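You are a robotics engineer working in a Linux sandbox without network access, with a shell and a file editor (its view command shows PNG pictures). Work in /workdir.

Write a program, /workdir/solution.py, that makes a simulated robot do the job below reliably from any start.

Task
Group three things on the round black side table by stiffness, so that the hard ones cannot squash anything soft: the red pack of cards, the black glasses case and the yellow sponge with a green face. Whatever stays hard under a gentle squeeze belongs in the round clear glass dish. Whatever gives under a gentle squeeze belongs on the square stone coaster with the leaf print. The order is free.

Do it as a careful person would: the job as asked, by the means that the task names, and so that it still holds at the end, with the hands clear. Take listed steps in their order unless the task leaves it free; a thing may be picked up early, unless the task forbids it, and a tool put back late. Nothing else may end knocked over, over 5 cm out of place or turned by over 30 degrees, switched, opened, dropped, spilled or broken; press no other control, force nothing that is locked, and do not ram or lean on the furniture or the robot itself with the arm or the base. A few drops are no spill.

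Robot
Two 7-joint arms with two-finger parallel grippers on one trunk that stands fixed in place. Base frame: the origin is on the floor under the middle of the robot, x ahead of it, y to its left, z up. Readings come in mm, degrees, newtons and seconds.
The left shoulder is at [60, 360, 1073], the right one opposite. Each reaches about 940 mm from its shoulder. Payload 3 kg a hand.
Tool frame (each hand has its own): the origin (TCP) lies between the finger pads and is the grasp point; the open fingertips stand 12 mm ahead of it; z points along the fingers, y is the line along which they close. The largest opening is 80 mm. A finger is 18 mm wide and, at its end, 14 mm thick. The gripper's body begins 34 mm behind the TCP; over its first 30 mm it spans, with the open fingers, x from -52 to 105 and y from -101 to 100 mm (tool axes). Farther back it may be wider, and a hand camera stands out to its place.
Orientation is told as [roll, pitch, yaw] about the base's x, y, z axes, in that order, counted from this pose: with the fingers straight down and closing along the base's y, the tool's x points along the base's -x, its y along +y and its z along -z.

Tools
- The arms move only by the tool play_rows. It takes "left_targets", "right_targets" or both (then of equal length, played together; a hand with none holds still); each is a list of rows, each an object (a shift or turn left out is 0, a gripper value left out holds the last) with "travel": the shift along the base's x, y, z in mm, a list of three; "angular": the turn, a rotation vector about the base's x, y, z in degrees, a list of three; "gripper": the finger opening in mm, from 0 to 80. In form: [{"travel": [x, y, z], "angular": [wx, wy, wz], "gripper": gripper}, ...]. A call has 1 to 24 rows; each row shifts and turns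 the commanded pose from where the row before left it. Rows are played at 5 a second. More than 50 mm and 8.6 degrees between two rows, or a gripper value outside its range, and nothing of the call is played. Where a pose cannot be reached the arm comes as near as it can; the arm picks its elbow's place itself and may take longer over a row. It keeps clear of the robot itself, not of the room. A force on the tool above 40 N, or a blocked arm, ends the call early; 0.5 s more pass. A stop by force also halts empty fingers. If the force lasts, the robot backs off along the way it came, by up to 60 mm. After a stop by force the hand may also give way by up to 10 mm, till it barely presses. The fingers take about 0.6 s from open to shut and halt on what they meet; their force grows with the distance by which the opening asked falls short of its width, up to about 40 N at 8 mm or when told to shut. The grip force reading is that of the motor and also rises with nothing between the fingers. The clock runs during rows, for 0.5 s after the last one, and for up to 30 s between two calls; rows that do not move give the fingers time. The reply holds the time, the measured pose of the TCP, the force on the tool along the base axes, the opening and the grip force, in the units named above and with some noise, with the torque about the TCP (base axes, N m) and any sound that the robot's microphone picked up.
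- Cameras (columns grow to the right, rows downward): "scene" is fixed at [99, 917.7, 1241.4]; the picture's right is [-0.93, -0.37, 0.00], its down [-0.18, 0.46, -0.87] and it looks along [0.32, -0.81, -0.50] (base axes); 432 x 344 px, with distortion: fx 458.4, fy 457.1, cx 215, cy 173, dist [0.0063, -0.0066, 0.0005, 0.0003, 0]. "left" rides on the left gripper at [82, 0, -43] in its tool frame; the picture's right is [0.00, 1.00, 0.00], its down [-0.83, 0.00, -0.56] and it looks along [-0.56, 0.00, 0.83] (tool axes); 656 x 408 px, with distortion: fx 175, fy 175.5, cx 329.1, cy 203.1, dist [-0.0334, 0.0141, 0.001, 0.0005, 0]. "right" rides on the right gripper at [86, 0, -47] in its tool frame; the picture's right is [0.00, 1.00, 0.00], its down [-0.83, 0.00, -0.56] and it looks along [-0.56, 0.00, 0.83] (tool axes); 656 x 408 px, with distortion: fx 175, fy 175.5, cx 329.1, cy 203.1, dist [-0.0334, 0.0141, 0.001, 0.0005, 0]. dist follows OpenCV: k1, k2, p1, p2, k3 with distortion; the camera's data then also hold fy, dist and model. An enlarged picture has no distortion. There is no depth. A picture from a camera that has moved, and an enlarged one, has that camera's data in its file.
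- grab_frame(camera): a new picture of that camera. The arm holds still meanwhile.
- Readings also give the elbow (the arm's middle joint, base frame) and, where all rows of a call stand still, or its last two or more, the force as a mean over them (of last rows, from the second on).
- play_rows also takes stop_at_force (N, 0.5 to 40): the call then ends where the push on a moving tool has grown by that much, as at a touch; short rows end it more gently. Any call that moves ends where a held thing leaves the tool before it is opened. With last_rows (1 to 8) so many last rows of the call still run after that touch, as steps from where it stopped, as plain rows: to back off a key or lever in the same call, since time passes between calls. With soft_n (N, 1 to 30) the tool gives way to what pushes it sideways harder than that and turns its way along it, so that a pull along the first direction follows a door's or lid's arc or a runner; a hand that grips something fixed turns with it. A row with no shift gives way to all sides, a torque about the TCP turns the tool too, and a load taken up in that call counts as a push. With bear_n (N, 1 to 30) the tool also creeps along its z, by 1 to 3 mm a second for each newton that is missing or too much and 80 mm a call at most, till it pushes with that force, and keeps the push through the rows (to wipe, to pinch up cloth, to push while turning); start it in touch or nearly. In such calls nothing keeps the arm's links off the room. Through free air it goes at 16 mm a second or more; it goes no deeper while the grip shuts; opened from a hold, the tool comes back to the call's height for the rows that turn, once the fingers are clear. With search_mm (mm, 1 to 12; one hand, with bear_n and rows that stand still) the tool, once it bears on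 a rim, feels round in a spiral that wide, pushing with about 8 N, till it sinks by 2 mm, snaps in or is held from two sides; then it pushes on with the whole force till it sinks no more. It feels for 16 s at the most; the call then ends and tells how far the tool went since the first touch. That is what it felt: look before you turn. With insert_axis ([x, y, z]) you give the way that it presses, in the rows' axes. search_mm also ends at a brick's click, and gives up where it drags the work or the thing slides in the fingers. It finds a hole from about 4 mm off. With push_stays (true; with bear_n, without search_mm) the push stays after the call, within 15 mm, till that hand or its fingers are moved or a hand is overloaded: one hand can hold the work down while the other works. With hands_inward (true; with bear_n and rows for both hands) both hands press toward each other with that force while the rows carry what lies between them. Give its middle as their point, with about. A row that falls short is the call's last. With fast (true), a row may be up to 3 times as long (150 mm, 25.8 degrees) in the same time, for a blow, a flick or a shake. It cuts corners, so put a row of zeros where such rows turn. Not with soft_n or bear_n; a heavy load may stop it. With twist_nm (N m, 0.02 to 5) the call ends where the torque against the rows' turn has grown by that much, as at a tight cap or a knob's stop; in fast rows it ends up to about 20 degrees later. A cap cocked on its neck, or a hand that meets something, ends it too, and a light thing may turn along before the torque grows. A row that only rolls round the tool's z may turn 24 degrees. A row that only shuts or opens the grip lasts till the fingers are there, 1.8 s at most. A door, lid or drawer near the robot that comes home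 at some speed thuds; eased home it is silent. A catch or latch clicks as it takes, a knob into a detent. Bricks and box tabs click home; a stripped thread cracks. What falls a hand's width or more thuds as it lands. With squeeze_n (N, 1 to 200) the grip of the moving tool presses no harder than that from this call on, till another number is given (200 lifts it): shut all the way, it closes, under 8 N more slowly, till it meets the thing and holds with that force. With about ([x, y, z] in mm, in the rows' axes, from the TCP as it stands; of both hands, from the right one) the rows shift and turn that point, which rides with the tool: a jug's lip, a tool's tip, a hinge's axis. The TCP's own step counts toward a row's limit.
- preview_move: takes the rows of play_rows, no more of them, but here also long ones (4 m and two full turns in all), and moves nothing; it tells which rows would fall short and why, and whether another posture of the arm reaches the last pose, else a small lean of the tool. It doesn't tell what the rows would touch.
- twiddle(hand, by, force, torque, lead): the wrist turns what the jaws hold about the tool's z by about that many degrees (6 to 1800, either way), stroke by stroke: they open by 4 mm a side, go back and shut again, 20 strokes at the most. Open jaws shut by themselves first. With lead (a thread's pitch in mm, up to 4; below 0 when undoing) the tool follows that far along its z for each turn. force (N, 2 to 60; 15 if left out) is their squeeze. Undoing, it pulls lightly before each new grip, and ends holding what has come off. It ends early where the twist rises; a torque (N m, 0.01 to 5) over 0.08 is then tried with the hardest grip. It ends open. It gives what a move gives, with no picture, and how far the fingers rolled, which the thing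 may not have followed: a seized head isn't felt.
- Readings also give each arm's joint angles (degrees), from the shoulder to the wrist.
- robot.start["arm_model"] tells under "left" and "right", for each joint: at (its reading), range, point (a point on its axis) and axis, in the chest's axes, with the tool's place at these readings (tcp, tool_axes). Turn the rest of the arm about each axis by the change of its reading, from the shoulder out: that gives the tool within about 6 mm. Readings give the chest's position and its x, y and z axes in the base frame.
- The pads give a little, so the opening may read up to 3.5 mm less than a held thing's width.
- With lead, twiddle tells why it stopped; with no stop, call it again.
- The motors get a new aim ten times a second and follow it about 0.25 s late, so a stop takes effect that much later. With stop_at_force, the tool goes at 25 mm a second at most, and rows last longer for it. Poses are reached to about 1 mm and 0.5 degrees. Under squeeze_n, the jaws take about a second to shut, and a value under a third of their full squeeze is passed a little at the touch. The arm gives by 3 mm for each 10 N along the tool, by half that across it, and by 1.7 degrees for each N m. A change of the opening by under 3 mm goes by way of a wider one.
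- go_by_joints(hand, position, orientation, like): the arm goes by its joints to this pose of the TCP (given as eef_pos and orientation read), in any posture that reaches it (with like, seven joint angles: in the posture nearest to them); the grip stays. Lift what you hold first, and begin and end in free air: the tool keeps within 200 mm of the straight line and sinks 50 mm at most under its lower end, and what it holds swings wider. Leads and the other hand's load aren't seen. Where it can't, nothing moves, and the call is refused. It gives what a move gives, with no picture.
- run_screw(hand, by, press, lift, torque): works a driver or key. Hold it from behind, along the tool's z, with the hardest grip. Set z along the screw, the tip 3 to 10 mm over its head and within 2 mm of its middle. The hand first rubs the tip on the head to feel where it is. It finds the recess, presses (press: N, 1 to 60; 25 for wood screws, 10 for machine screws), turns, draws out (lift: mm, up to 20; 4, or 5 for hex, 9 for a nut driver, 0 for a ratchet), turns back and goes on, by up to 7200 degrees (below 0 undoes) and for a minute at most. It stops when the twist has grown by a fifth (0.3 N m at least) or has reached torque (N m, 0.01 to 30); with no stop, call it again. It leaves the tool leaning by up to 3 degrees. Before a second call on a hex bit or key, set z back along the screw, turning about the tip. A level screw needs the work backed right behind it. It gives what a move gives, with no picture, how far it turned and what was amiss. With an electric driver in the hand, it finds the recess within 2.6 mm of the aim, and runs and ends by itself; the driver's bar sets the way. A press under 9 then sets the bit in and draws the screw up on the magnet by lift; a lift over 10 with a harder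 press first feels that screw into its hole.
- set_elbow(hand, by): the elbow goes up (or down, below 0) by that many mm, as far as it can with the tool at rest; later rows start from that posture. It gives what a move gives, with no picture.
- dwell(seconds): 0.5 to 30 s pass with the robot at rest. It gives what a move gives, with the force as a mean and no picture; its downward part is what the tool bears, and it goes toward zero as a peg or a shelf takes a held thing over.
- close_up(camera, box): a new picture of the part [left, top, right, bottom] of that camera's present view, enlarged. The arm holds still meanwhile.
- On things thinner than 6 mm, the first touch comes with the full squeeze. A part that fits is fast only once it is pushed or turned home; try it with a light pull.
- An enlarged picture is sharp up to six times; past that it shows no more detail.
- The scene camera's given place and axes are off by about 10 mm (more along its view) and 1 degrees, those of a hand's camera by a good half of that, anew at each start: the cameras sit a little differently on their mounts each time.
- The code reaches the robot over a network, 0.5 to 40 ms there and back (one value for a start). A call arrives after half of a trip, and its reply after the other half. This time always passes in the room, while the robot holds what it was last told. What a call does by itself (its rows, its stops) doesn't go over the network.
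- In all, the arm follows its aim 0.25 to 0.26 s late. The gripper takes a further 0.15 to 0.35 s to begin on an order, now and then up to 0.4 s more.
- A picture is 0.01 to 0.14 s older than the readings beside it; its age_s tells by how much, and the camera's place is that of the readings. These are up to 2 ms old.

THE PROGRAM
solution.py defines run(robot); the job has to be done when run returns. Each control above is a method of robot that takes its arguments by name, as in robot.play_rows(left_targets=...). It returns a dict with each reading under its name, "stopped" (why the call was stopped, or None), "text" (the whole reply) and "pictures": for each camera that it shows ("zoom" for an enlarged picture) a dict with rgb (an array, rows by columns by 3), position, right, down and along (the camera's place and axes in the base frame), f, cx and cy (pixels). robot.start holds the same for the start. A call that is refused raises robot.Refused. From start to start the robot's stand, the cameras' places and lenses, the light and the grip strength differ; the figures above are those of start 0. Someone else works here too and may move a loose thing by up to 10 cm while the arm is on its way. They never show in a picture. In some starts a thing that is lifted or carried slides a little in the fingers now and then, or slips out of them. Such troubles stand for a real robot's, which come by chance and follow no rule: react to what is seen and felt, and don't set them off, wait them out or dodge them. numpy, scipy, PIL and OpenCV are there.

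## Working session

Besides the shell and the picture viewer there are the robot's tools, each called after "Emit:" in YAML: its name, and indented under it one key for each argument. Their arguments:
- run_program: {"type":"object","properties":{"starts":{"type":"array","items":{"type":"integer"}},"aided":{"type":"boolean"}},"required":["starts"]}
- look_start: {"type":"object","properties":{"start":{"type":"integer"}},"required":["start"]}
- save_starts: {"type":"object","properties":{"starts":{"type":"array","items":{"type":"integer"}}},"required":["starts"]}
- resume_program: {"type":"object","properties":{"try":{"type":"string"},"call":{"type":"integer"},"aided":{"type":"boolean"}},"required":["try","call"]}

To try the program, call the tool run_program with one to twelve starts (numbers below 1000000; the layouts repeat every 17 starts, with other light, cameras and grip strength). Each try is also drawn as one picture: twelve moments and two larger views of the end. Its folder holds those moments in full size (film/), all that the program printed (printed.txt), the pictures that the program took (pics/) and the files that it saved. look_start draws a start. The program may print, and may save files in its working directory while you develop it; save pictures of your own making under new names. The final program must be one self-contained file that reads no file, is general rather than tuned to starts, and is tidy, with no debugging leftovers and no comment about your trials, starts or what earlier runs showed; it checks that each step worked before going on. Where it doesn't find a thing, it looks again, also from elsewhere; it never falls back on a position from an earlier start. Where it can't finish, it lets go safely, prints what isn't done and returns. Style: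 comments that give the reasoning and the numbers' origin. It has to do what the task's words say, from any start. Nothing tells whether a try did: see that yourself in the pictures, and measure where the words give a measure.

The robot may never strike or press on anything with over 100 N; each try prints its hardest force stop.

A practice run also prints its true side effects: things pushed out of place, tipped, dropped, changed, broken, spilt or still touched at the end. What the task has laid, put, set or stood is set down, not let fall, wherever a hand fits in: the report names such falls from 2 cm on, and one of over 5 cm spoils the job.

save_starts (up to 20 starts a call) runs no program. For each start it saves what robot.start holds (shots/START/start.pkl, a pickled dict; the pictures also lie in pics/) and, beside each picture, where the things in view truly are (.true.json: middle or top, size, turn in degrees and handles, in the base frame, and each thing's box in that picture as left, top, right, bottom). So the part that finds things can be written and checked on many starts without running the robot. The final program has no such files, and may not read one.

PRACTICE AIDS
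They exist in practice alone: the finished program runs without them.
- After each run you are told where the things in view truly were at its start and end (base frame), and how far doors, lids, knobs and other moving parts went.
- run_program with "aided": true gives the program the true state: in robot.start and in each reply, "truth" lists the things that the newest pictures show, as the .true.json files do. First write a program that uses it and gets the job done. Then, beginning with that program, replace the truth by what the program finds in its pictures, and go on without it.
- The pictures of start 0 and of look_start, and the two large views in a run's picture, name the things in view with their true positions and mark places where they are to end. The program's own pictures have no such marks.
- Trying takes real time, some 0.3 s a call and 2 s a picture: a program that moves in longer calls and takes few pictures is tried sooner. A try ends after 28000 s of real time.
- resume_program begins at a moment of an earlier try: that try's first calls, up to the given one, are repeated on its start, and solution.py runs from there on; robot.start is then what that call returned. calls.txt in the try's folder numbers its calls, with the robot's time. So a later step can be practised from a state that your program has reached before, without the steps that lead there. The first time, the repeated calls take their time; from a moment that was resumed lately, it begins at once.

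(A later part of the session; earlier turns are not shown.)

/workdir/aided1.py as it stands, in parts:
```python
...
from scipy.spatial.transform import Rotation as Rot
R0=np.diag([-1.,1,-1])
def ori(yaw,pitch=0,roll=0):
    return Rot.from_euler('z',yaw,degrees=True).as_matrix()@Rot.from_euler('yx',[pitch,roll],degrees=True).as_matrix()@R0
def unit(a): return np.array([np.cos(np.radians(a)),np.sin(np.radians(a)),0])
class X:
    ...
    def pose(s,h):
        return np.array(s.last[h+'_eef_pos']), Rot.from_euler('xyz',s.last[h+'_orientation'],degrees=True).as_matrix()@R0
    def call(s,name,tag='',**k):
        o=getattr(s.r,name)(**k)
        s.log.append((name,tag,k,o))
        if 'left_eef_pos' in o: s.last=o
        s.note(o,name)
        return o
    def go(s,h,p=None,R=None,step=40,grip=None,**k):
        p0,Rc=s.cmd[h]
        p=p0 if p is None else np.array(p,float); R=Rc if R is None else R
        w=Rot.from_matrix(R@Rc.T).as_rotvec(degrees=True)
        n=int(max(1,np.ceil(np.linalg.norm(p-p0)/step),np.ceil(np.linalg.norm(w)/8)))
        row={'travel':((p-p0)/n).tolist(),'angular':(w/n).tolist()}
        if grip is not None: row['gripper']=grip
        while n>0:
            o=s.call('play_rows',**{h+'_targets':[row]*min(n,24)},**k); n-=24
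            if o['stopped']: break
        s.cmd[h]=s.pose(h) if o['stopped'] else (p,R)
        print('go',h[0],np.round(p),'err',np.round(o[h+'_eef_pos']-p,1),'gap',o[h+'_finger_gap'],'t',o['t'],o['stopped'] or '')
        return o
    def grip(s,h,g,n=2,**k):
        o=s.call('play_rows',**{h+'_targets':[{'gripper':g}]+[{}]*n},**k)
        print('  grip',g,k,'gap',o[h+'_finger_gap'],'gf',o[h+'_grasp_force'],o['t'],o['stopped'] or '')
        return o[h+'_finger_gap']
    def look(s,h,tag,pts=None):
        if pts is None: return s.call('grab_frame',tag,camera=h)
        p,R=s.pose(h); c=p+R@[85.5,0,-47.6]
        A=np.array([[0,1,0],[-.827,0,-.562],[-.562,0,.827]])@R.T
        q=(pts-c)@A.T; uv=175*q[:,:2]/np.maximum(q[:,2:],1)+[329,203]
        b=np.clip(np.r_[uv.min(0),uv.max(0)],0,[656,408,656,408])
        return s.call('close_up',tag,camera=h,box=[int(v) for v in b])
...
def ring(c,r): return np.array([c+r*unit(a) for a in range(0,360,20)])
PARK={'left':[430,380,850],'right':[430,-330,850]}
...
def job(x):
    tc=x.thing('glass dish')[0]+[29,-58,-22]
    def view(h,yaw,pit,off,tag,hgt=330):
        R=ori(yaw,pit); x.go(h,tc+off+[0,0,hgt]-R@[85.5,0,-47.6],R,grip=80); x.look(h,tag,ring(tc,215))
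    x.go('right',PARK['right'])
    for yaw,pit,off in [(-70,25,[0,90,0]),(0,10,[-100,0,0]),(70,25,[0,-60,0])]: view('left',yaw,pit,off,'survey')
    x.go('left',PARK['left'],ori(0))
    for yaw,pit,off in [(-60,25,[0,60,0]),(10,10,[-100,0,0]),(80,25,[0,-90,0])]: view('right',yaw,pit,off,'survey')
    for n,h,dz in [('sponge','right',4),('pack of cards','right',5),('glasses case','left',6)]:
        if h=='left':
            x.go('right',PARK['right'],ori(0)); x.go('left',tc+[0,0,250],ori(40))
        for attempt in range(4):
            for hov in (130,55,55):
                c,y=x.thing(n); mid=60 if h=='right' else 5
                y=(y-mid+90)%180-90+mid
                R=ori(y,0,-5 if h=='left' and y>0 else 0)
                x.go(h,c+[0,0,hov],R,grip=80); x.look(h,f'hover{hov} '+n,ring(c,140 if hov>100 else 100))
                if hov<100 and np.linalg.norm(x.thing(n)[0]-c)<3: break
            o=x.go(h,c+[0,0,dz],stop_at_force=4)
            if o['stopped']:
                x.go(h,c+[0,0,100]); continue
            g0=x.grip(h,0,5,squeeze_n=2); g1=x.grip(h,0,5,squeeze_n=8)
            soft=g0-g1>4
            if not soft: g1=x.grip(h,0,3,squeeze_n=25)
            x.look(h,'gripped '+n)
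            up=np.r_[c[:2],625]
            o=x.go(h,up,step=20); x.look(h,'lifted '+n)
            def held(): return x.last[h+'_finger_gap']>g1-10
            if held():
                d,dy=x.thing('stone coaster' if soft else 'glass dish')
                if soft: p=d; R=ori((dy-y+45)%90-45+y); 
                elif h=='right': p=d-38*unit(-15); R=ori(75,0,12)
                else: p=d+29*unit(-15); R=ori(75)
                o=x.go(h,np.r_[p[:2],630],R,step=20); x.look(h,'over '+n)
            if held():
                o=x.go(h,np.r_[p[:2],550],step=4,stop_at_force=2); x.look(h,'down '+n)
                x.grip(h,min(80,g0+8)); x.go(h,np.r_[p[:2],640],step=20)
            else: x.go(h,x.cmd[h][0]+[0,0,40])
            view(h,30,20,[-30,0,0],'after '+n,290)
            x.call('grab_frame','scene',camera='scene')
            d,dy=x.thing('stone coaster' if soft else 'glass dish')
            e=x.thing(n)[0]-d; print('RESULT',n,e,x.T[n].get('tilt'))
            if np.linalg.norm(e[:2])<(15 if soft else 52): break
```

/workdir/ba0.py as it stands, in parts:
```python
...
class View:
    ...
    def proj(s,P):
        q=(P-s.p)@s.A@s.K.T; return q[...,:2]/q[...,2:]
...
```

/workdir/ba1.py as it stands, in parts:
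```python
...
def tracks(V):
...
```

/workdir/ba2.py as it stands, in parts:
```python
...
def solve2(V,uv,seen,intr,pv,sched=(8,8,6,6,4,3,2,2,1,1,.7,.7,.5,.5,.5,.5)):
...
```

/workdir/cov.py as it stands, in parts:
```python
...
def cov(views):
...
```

```bash
cd /workdir; python3 - <<'E'
s=open('aided1.py').read()
s=s.replace("R0=np.diag","_f=open('dbg.txt','w',buffering=1)\nimport builtins\ndef print(*a): builtins.print(*a,file=_f)\nR0=np.diag",1)
s=s.replace("s.cmd[h]=s.pose(h) if o['stopped'] else (p,R)","s.cmd[h]=s.pose(h) if o['stopped'] else ((p+s.pose(h)[0])/2,R)")
s=s.replace("""        while n>0:
            o=s.call('play_rows',**{h+'_targets':[row]*min(n,24)},**k); n-=24""","""        while n>0:
            o=s.call('play_rows',**{h+'_targets':[row]*min(n,23)+[{}]},**k); n-=23""")
a=s.index("    def view(h"); b=s.index("    for n,h,dz in")
s=s[:a]+'''    def view(h,az,tilt,yaw,dist,tag,tg=None,rad=215):
        tg=tc if tg is None else tg
        T=Rot.from_rotvec(tilt*unit(az+90),degrees=True).as_matrix(); R=T@ori(yaw,18)
        x.go(h,tg+T@[0,0,dist]-R@[85.5,0,-47.6],R,grip=80); x.look(h,tag,ring(tg,rad))
    x.go('right',PARK['right'])
    lo=tc+[10,-90,0]
    for v in [(90,20,-100,340),(180,25,-10,340),(90,20,80,340)]: view('left',*v,'survey')
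    view('left',-90,15,80,200,'survey',lo,140)
    x.go('left',PARK['left'],ori(0))
    view('right',-90,20,-80,340,'survey'); view('right',90,15,-80,200,'survey',lo,140)
    for v in [(180,25,10,340),(-90,20,100,340)]: view('right',*v,'survey')
'''+s[b:]
s=s.replace("for hov in (130,55,55):","for hov in (110,48,48,48):")
s=s.replace("x.go(h,c+[0,0,hov],R,grip=80)","off=5*unit(x.T[n]['yaw']-90) if n=='glasses case' else np.zeros(3)\n                x.go(h,c+off+[0,0,hov],R,grip=80)")
s=s.replace("o=x.go(h,c+[0,0,dz],stop_at_force=4)\n            if o['stopped']:","o=x.go(h,c+off+[0,0,dz],stop_at_force=4)\n            if o['stopped'] and o[h+'_eef_pos'][2]>c[2]+dz+5:")
s=s.replace("up=np.r_[c[:2],625]","zc=593+dz+{'sponge':15,'pack of cards':16,'glasses case':20}[n]; up=np.r_[c[:2],zc]")
s=s.replace("np.r_[p[:2],630]","np.r_[p[:2],zc]").replace("x.grip(h,min(80,g0+8)); x.go(h,np.r_[p[:2],640],step=20)","x.grip(h,80 if soft else min(80,g0+8),10 if soft else 2); x.go(h,np.r_[p[:2],640],step=10)")
s=s.replace(">g1-10",">g1-(20 if soft else 14)").replace("p=d+29*unit(-15)","p=d+24*unit(-15)")
s=s.replace("view(h,30,20,[-30,0,0],'after '+n,290)","view(h,-90,18,40,300,'after '+n); view(h,130,18,40,300,'after '+n)")
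s=s.replace("            x.call('grab_frame','scene',camera='scene')\n","")
s=s.replace("(15 if soft else 52): break","(15 if soft else 52) and ok: break").replace("            if held():\n                o=x.go(h,np.r_[p[:2],550]","            ok=held()\n            if ok:\n                o=x.go(h,np.r_[p[:2],550]")
open('aided2.py','w').write(s)
E
cp aided2.py solution.py; python3 -c "import aided2"; rm dbg.txt
```

```text
(no output)
```

Emit:
run_program:
  starts: [8,9,10,11,12,13,14,15,16,17,18,19]
  aided: true

```text
start 8: the program ran to its end; ended at 115 s after 82 calls; force stops 0; side effects: none; picture: runs/006_start8/film.png
truly, at the start (base frame, mm): sponge middle [544.0, 94.0, 557.0]; stone coaster middle [535.0, -76.0, 540.0], turned -163.0 degrees; pack of cards middle [654.0, -95.0, 544.0], turned -45.0 degrees; glass dish middle [544.0, 94.0, 557.0], turned -160.0 degrees; glasses case middle [718.0, 32.0, 555.0], turned -105.0 degrees
truly, at the end (base frame, mm): sponge middle [534.0, -75.0, 561.0]; stone coaster middle [535.0, -76.0, 540.0], turned -163.0 degrees; pack of cards middle [508.0, 102.0, 556.0], turned -15.0 degrees; glass dish middle [541.0, 95.0, 557.0], turned -160.0 degrees; glasses case middle [568.0, 89.0, 570.0], turned -105.0 degrees; right side table middle [572.0, 36.0, 267.0], turned -135.0 degrees

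start 9: the program ran to its end; ended at 116 s after 82 calls; force stops 0; side effects: none; picture: runs/006_start9/film.png
truly, at the start (base frame, mm): sponge middle [508.0, 129.0, 557.0]; stone coaster middle [500.0, -40.0, 540.0], turned -163.0 degrees; pack of cards middle [619.0, -60.0, 544.0], turned -45.0 degrees; glass dish middle [508.0, 129.0, 557.0], turned -160.0 degrees; glasses case middle [682.0, 67.0, 555.0], turned -105.0 degrees; lattice cushion middle [994.0, 175.0, 617.0]
truly, at the end (base frame, mm): sponge middle [502.0, -40.0, 561.0]; stone coaster middle [500.0, -40.0, 540.0], turned -163.0 degrees; pack of cards middle [476.0, 136.0, 556.0], turned -15.0 degrees; glass dish middle [508.0, 129.0, 557.0], turned -160.0 degrees; glasses case middle [534.0, 120.0, 570.0], turned -106.0 degrees; right side table middle [537.0, 71.0, 267.0], turned -135.0 degrees

start 10: the program ran to its end; ended at 113 s after 82 calls; force stops 0; side effects: none; picture: runs/006_start10/film.png
truly, at the start (base frame, mm): sponge middle [544.0, 94.0, 557.0]; stone coaster middle [535.0, -76.0, 540.0], turned -163.0 degrees; pack of cards middle [654.0, -95.0, 544.0], turned -45.0 degrees; glass dish middle [544.0, 94.0, 557.0], turned -160.0 degrees; glasses case middle [718.0, 32.0, 555.0], turned -105.0 degrees
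truly, at the end (base frame, mm): sponge middle [536.0, -76.0, 561.0]; stone coaster middle [535.0, -76.0, 540.0], turned -163.0 degrees; pack of cards middle [508.0, 103.0, 556.0], turned -15.0 degrees; glass dish middle [540.0, 95.0, 557.0], turned -160.0 degrees; glasses case middle [567.0, 90.0, 570.0], turned -105.0 degrees; right side table middle [572.0, 36.0, 267.0], turned -135.0 degrees

start 11: the program ran to its end; ended at 117 s after 82 calls; force stops 0; side effects: none; picture: runs/006_start11/film.png
truly, at the start (base frame, mm): sponge middle [508.0, 129.0, 557.0]; stone coaster middle [500.0, -40.0, 540.0], turned -163.0 degrees; pack of cards middle [619.0, -60.0, 544.0], turned -45.0 degrees; glass dish middle [508.0, 129.0, 557.0], turned -160.0 degrees; glasses case middle [682.0, 67.0, 555.0], turned -105.0 degrees
truly, at the end (base frame, mm): sponge middle [500.0, -40.0, 561.0]; stone coaster middle [500.0, -40.0, 540.0], turned -163.0 degrees; pack of cards middle [473.0, 137.0, 556.0], turned -15.0 degrees; glass dish middle [505.0, 130.0, 557.0], turned -160.0 degrees; glasses case middle [532.0, 123.0, 570.0], turned -105.0 degrees; right side table middle [537.0, 72.0, 267.0], turned -135.0 degrees

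start 12: the program ran to its end; ended at 116 s after 82 calls; force stops 0; side effects: none; picture: runs/006_start12/film.png
truly, at the start (base frame, mm): sponge middle [544.0, 94.0, 557.0]; stone coaster middle [535.0, -76.0, 540.0], turned -163.0 degrees; pack of cards middle [654.0, -95.0, 544.0], turned -45.0 degrees; glass dish middle [544.0, 94.0, 557.0], turned -160.0 degrees; glasses case middle [718.0, 32.0, 555.0], turned -105.0 degrees
truly, at the end (base frame, mm): sponge middle [535.0, -75.0, 561.0]; stone coaster middle [535.0, -76.0, 540.0], turned -163.0 degrees; pack of cards middle [509.0, 102.0, 556.0], turned -15.0 degrees; glass dish middle [541.0, 95.0, 557.0], turned -160.0 degrees; glasses case middle [569.0, 89.0, 570.0], turned -105.0 degrees; right side table middle [572.0, 36.0, 267.0], turned -135.0 degrees

start 13: the program ran to its end; ended at 116 s after 82 calls; force stops 0; side effects: none; picture: runs/006_start13/film.png
truly, at the start (base frame, mm): sponge middle [508.0, 129.0, 557.0]; stone coaster middle [500.0, -40.0, 540.0], turned -163.0 degrees; pack of cards middle [619.0, -60.0, 544.0], turned -45.0 degrees; glass dish middle [508.0, 129.0, 557.0], turned -160.0 degrees; glasses case middle [682.0, 67.0, 555.0], turned -105.0 degrees
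truly, at the end (base frame, mm): sponge middle [503.0, -39.0, 561.0]; stone coaster middle [500.0, -40.0, 540.0], turned -163.0 degrees; pack of cards middle [476.0, 135.0, 556.0], turned -17.0 degrees; glass dish middle [507.0, 129.0, 557.0], turned -160.0 degrees; glasses case middle [535.0, 124.0, 571.0], turned -105.0 degrees; right side table middle [537.0, 72.0, 267.0], turned -135.0 degrees

start 14: the program ran to its end; ended at 152 s after 114 calls; force stops 0; side effects: none; picture: runs/006_start14/film.png
truly, at the start (base frame, mm): sponge middle [544.0, 94.0, 557.0]; stone coaster middle [535.0, -76.0, 540.0], turned -163.0 degrees; pack of cards middle [654.0, -95.0, 544.0], turned -45.0 degrees; glass dish middle [544.0, 94.0, 557.0], turned -160.0 degrees; glasses case middle [718.0, 32.0, 555.0], turned -105.0 degrees
truly, at the end (base frame, mm): sponge middle [535.0, -76.0, 561.0]; stone coaster middle [535.0, -76.0, 540.0], turned -163.0 degrees; pack of cards middle [519.0, 100.0, 555.0], turned -17.0 degrees; glass dish middle [547.0, 93.0, 557.0], turned -161.0 degrees; glasses case middle [571.0, 87.0, 570.0], turned -106.0 degrees; right side table middle [572.0, 36.0, 267.0], turned -135.0 degrees

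start 15: the program ran to its end; ended at 115 s after 82 calls; force stops 0; side effects: none; picture: runs/006_start15/film.png
truly, at the start (base frame, mm): sponge middle [544.0, 94.0, 557.0]; stone coaster middle [535.0, -76.0, 540.0], turned -163.0 degrees; pack of cards middle [654.0, -95.0, 544.0], turned -45.0 degrees; glass dish middle [544.0, 94.0, 557.0], turned -160.0 degrees; glasses case middle [718.0, 32.0, 555.0], turned -105.0 degrees
truly, at the end (base frame, mm): sponge middle [533.0, -76.0, 561.0]; stone coaster middle [535.0, -76.0, 540.0], turned -163.0 degrees; pack of cards middle [507.0, 103.0, 556.0], turned -15.0 degrees; glass dish middle [539.0, 95.0, 557.0], turned -160.0 degrees; glasses case middle [566.0, 86.0, 570.0], turned -106.0 degrees; right side table middle [572.0, 36.0, 267.0], turned -135.0 degrees

start 16: the program ran to its end; ended at 138 s after 107 calls; force stops 0; side effects: none; picture: runs/006_start16/film.png
truly, at the start (base frame, mm): sponge middle [544.0, 94.0, 557.0]; stone coaster middle [535.0, -76.0, 540.0], turned -163.0 degrees; pack of cards middle [654.0, -95.0, 544.0], turned -45.0 degrees; glass dish middle [544.0, 94.0, 557.0], turned -160.0 degrees; glasses case middle [718.0, 32.0, 555.0], turned -105.0 degrees
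truly, at the end (base frame, mm): sponge middle [535.0, -76.0, 561.0]; stone coaster middle [535.0, -76.0, 540.0], turned -163.0 degrees; pack of cards middle [512.0, 101.0, 556.0], turned -16.0 degrees; glass dish middle [543.0, 94.0, 557.0], turned -160.0 degrees; glasses case middle [561.0, 84.0, 570.0], turned -107.0 degrees; right side table middle [572.0, 36.0, 267.0], turned -135.0 degrees

start 17: the program ran to its end; ended at 123 s after 97 calls; force stops 0; side effects: glasses case was let fall 2 cm into its place; picture: runs/006_start17/film.png
truly, at the start (base frame, mm): sponge middle [473.0, 94.0, 557.0]; stone coaster middle [465.0, -76.0, 540.0], turned -163.0 degrees; pack of cards middle [583.0, -95.0, 544.0], turned -45.0 degrees; glass dish middle [473.0, 94.0, 557.0], turned -160.0 degrees; glasses case middle [647.0, 32.0, 555.0], turned -105.0 degrees
truly, at the end (base frame, mm): sponge middle [467.0, -76.0, 561.0]; stone coaster middle [465.0, -76.0, 540.0], turned -163.0 degrees; pack of cards middle [482.0, 48.0, 569.0], turned -24.0 degrees; glass dish middle [473.0, 93.0, 557.0], turned -160.0 degrees; glasses case middle [490.0, 89.0, 585.0], turned -109.0 degrees; right side table middle [501.0, 36.0, 267.0], turned -135.0 degrees

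start 18: the program ran to its end; ended at 116 s after 82 calls; force stops 0; side effects: none; picture: runs/006_start18/film.png
truly, at the start (base frame, mm): sponge middle [508.0, 129.0, 557.0]; stone coaster middle [500.0, -40.0, 540.0], turned -163.0 degrees; pack of cards middle [619.0, -60.0, 544.0], turned -45.0 degrees; glass dish middle [508.0, 129.0, 557.0], turned -160.0 degrees; glasses case middle [682.0, 67.0, 555.0], turned -105.0 degrees; lattice cushion middle [994.0, 175.0, 617.0]; plain lumbar cushion middle [1033.0, 61.0, 844.0]
truly, at the end (base frame, mm): sponge middle [501.0, -40.0, 561.0]; stone coaster middle [500.0, -40.0, 540.0], turned -163.0 degrees; pack of cards middle [474.0, 137.0, 556.0], turned -15.0 degrees; glass dish middle [505.0, 130.0, 557.0], turned -160.0 degrees; glasses case middle [533.0, 122.0, 570.0], turned -105.0 degrees; right side table middle [537.0, 71.0, 267.0], turned -135.0 degrees

start 19: the program ran to its end; ended at 114 s after 82 calls; force stops 0; side effects: none; picture: runs/006_start19/film.png
truly, at the start (base frame, mm): sponge middle [544.0, 94.0, 557.0]; stone coaster middle [535.0, -76.0, 540.0], turned -163.0 degrees; pack of cards middle [654.0, -95.0, 544.0], turned -45.0 degrees; glass dish middle [544.0, 94.0, 557.0], turned -160.0 degrees; glasses case middle [718.0, 32.0, 555.0], turned -105.0 degrees
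truly, at the end (base frame, mm): sponge middle [535.0, -76.0, 561.0]; stone coaster middle [535.0, -76.0, 540.0], turned -163.0 degrees; pack of cards middle [509.0, 102.0, 556.0], turned -16.0 degrees; glass dish middle [541.0, 95.0, 557.0], turned -160.0 degrees; glasses case middle [568.0, 87.0, 570.0], turned -105.0 degrees; right side table middle [572.0, 36.0, 267.0], turned -135.0 degrees
```

```bash
cd /workdir
sh(){ sed -e 's/stopped in row \([0-9]*\) ([a-z]* hand): the force on the tool changed.*/TOUCH/' -e 's/ err \[[^]]*\]//' -e 's/     truth play_rows/ T/' -e 's/\.0//g' $1 | grep -v "grip 0" | cut -c1-230; }; for s in 14 16 17; do echo == $s; sh runs/006_start$s/dbg.txt | grep -v -E "^go . \[.* (7[0-9][0-9]|8[0-9][0-9])\.\]" | awk '/RESULT sponge/{f=1} f' | head -48; done | grep -v -E "^go.*gap (79|80)[.0-9]* t [0-9.]* *$"; grep -h RESULT runs/006_start1[467]/dbg.txt
```

```text
== 14
RESULT sponge [ 0.  0. 21.] None
 T pack of cards [654, -95, 545] -> [652, -93, 544] -45 0
go r [654. -95. 614.] gap 25.7 t 70.3 stopped in row 5 (right hand): the held thing left the tool; the commanded pose is now the measured one
go r [654. -94. 654.] gap 0 t 71.2 
RESULT pack of cards [ 108. -187.  -13.] 0
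go r [652. -93. 614.] gap 19.7 t 88.2 stopped in row 5 (right hand): the held thing left the tool; the commanded pose is now the measured one
go r [652. -93. 654.] gap 0 t 89.2 
RESULT pack of cards [ 108. -188.  -13.] 0
 T pack of cards [652, -94, 544] -> [653, -94, 610] -45 0
go r [652. -94. 614.] gap 66 t 105.8 
 T pack of cards [653, -94, 610] -> [505, 105, 610] -16 12
go r [507. 104. 614.] gap 65.9 t 109.2 
 T pack of cards [505, 105, 610] -> [507, 104, 561] -16 12
go r [507. 104. 550.] gap 65.9 t 112.6 TOUCH
 T pack of cards [507, 104, 561] -> [510, 103, 557] -16 11
  grip 74 {} gap 73.9 gf 0.5 114.2 
 T pack of cards [510, 103, 557] -> [514, 101, 555] -16 8
go r [507. 104. 640.] gap 73.6 t 116.5 
RESULT pack of cards [-29.   7.  -2.] 8
 T glasses case [718, 31, 555] -> [723, 31, 612] -105 0
go l [718.  32. 619.] gap 69 t 138.7 
 T glasses case [723, 31, 612] -> [570, 87, 610] -105 10
go l [566.  88. 619.] gap 68.6 t 141.3 
 T glasses case [570, 87, 610] -> [570, 87, 572] -105 14
go l [566.  88. 550.] gap 66.5 t 144.2 TOUCH
 T pack of cards [514, 101, 555] -> [519, 100, 555] -17 8
 T glass dish [543, 94, 557] -> [547, 93, 557] -161 0
  grip 79.7 {} gap 79.9 gf 0 146.4 
RESULT glasses case [24. -6. 13.] 20
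== 16
RESULT sponge [ 0.  0. 21.] None
 T pack of cards [653, -95, 544] -> [653, -96, 608] -45 0
go r [654. -95. 614.] gap 65.8 t 68.8 
 T pack of cards [653, -96, 608] -> [504, 103, 602] -15 12
go r [507. 104. 614.] gap 65.6 t 72.2 
 T pack of cards [504, 102, 602] -> [504, 103, 565] -15 12
go r [507. 104. 550.] gap 65.6 t 75 TOUCH
 T pack of cards [504, 103, 565] -> [506, 103, 559] -15 16
  grip 74 {} gap 73.7 gf 0.2 76.6 
go r [507. 104. 640.] gap 73.4 t 78.7 
RESULT pack of cards [-37.   9.   2.] 16
 T glasses case [718, 31, 555] -> [716, 36, 555] -92 0
go l [718.  32. 619.] gap 47.7 t 101.2 stopped in row 4 (left hand): the held thing left the tool; the commanded pose is now the measured one
go l [719.  30. 660.] gap 2.3 t 102.3 
RESULT glasses case [173. -58.  -2.] 0
 T glasses case [715, 36, 555] -> [720, 36, 614] -92 0
go l [716.  36. 619.] gap 68.7 t 118.6 
 T glasses case [720, 36, 614] -> [558, 85, 569] -107 156
go l [566.  88. 619.] gap 28.2 t 121.4 stopped in row 9 (left hand): the held thing left the tool; the commanded pose is now the measured one
go l [568.  89. 661.] gap 0 t 122.4 
RESULT glasses case [15. -9. 12.] 156
 T pack of cards [506, 102, 559] -> [509, 102, 557] -16 12
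go l [553.  86. 575.] gap 80 t 131.3 TOUCH
 T pack of cards [509, 102, 557] -> [512, 101, 556] -16 9
go l [554.  86. 575.] gap 79.9 t 137 TOUCH
== 17
RESULT sponge [ 2.  0. 21.] None
 T pack of cards [582, -94, 544] -> [584, -91, 608] -45 0
go r [583. -95. 614.] gap 65.8 t 69.1 
 T pack of cards [584, -91, 608] -> [485, 45, 570] -18 21
go r [436. 104. 614.] gap 22.8 t 72.1 stopped in row 13 (right hand): the held thing left the tool; the commanded pose is now the measured one
go r [458.  75. 655.] gap 0 t 73.1 
RESULT pack of cards [ 12. -49.  13.] 21
go r [485.  45. 575.] gap 79.3 t 81.9 TOUCH
go r [486.  45. 575.] gap 79.3 t 87.4 TOUCH
go r [486.  45. 575.] gap 79.1 t 93.1 TOUCH
 T glasses case [647, 32, 555] -> [650, 30, 611] -105 1
go l [647.  32. 619.] gap 69 t 113 
 T pack of cards [486, 45, 570] -> [481, 47, 569] -22 20
 T glasses case [650, 30, 611] -> [498, 84, 611] -105 5
go l [496.  87. 619.] gap 69 t 115.3 
go l [496.  87. 550.] gap 69 t 116.3 TOUCH
 T glasses case [498, 83, 610] -> [490, 89, 585] -109 27
  grip 79.9 {} gap 79.8 gf 0 117.8 
RESULT glasses case [17. -4. 28.] 27
RESULT sponge [ 0.  0. 21.] None
RESULT pack of cards [ 108. -187.  -13.] 0
RESULT pack of cards [ 108. -188.  -13.] 0
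RESULT pack of cards [-29.   7.  -2.] 8
RESULT glasses case [24. -6. 13.] 20
RESULT sponge [ 0.  0. 21.] None
RESULT pack of cards [-37.   9.   2.] 16
RESULT glasses case [173. -58.  -2.] 0
RESULT glasses case [15. -9. 12.] 156
RESULT sponge [ 2.  0. 21.] None
RESULT pack of cards [ 12. -49.  13.] 21
RESULT glasses case [17. -4. 28.] 27
```

```bash
cd /workdir
export OMP_NUM_THREADS=1; cat > col.py <<'E'
from ba2 import *
np.set_printoptions(linewidth=200,suppress=True,precision=2)
rows={}
import pickle
ims=[]
for r in sorted(glob.glob('runs/006_*')):
    st,log=pickle.load(open(r+'/log.pkl','rb'))
    V=[View(o['pictures']['zoom'],k['camera']) for n,t,k,o in log if t=='survey']
    uv,seen=tracks(V); x,P,e=solve2(V,uv,seen,0,.8)
    T={t['name']:t for t in st['truth']}
    good=((e<.7)*seen).sum(1)>=np.maximum(2,seen.sum(1)-1); P=P[good]; s=''
    for n,rad in [('stone coaster',40),('pack of cards',30)]:
        m=np.linalg.norm(P[:,:2]-T[n]['centre'][:2],axis=1)<rad; s+=f' {m.sum()} {np.median(P[m,2]):.1f}'
    print(r[5:],len(uv),good.sum(),s,x[:12].round(1))
    d=np.array(T['glass dish']['centre'])*[1,1,0]
    spots={'table':(-20+100,-58,535),'table2':(-110,-100,535),'cards':(110+15,-189-15,554),'green':(0,0,573),'coaster':(-8+40,-170+12,544.5),'case':(174,-62,575),'floor':(-100,400,0)}
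    for v in (V[1],V[6]):
        for n,p in spots.items():
            u=v.proj(d+p).round().astype(int); pa=v.rgb[max(u[1]-2,0):u[1]+3,max(u[0]-2,0):u[0]+3].reshape(-1,3)
            if len(pa): rows.setdefault(n,[]).append(np.median(pa,0))
    for v in (V[1],V[6]):
        u=v.proj(d+[40,-80,550]).round().astype(int); ims.append(cv2.getRectSubPix(v.rgb,(300,300),tuple(u.astype(float))))
for n,a in rows.items():
    a=np.array(a); h=cv2.cvtColor((a/255).astype(np.float32)[None],cv2.COLOR_RGB2HSV)[0]; h[:,0]=(h[:,0]+60)%360-60
    print(n,len(a),'min',h.min(0),'med',np.median(h,0),'max',h.max(0))
cv2.imwrite('v/a.png',np.vstack([np.hstack(ims[i:i+6]) for i in range(0,24,6)])[:,:,::-1])
E
python3 col.py
```

```text
006_start10 420 266  25 545.8 56 556.0 [-3.4  3.9 -4.1  0.3 -0.1 -0.2  0.3 -0.2  5.8  0.  -0.2  0.1]
006_start11 314 204  28 543.6 44 554.0 [-0.2  0.3 -1.3 -0.3  0.2  0.3 -0.9 -0.3  6.9 -0.6 -0.5 -0.4]
006_start12 267 151  31 544.1 33 553.4 [-2.7  2.8  2.8 -0.  -0.1  0.3  4.7  4.2 -4.9  0.   0.1 -0.2]
006_start13 458 281  23 544.2 57 553.5 [ 1.7  1.  -1.3  0.1  0.   0.2  4.8 -0.9 -7.5 -0.2  0.1  0.1]
006_start14 202 134  24 544.3 26 553.9 [-1.9 -3.   2.1 -0.3 -0.   0.2 -1.8  7.1 -5.3 -0.  -0.2  0.2]
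006_start15 401 247  21 543.4 45 553.7 [-0.7 -1.5  0.6  0.   0.   0.  -2.1 -2.7  1.8  0.5 -0.1  0.3]
006_start16 333 188  22 544.0 40 553.9 [ 0.2 -4.2  2.4 -0.3 -0.2 -0.2  1.3 -5.4 -8.4  0.4 -0.7 -0.4]
006_start17 366 213  30 544.1 42 554.1 [ -0.2  -3.    4.8  -0.1  -0.3  -0.4  -2.7  -1.8 -10.2   0.2  -0.3   0.2]
006_start18 284 165  26 544.3 45 553.7 [ 1.2  1.7 -2.3 -0.4  0.2 -0.1  3.9 -0.6  0.1  0.5  0.8 -0. ]
006_start19 335 210  25 542.4 40 552.7 [-1.6 -3.4 -2.6  0.2 -0.3  0.2 -4.3 -1.7 -3.4 -0.2  0.3 -0.9]
006_start8 248 146  20 545.0 27 553.9 [ 8.4  0.7  3.3 -0.3  0.2 -0.6 -7.  -0.6 -3.5 -0.1  0.4 -0.5]
006_start9 260 169  20 542.5 41 552.2 [ 4.2  4.4 -2.3 -0.2 -0.1  0.4  0.5 -3.8 -1.2  0.3  0.7  0.2]
table 24 min [42.86  0.04  0.15] med [147.     0.07   0.23] max [186.67   0.17   0.44]
table2 24 min [0.   0.02 0.16] med [38.    0.07  0.2 ] max [200.     0.23   0.28]
cards 24 min [1.07 0.67 0.69] med [2.45 0.77 0.88] max [3.57 0.81 1.  ]
green 24 min [111.22   0.36   0.36] med [128.07   0.39   0.48] max [142.06   0.45   0.69]
coaster 24 min [0.   0.   0.75] med [47.72  0.17  0.94] max [127.06   0.3    1.  ]
case 24 min [0.   0.   0.16] med [191.79   0.06   0.21] max [240.     0.23   0.31]
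floor 24 min [24.65  0.59  0.57] med [26.53  0.63  0.78] max [30.    0.74  0.96]
```

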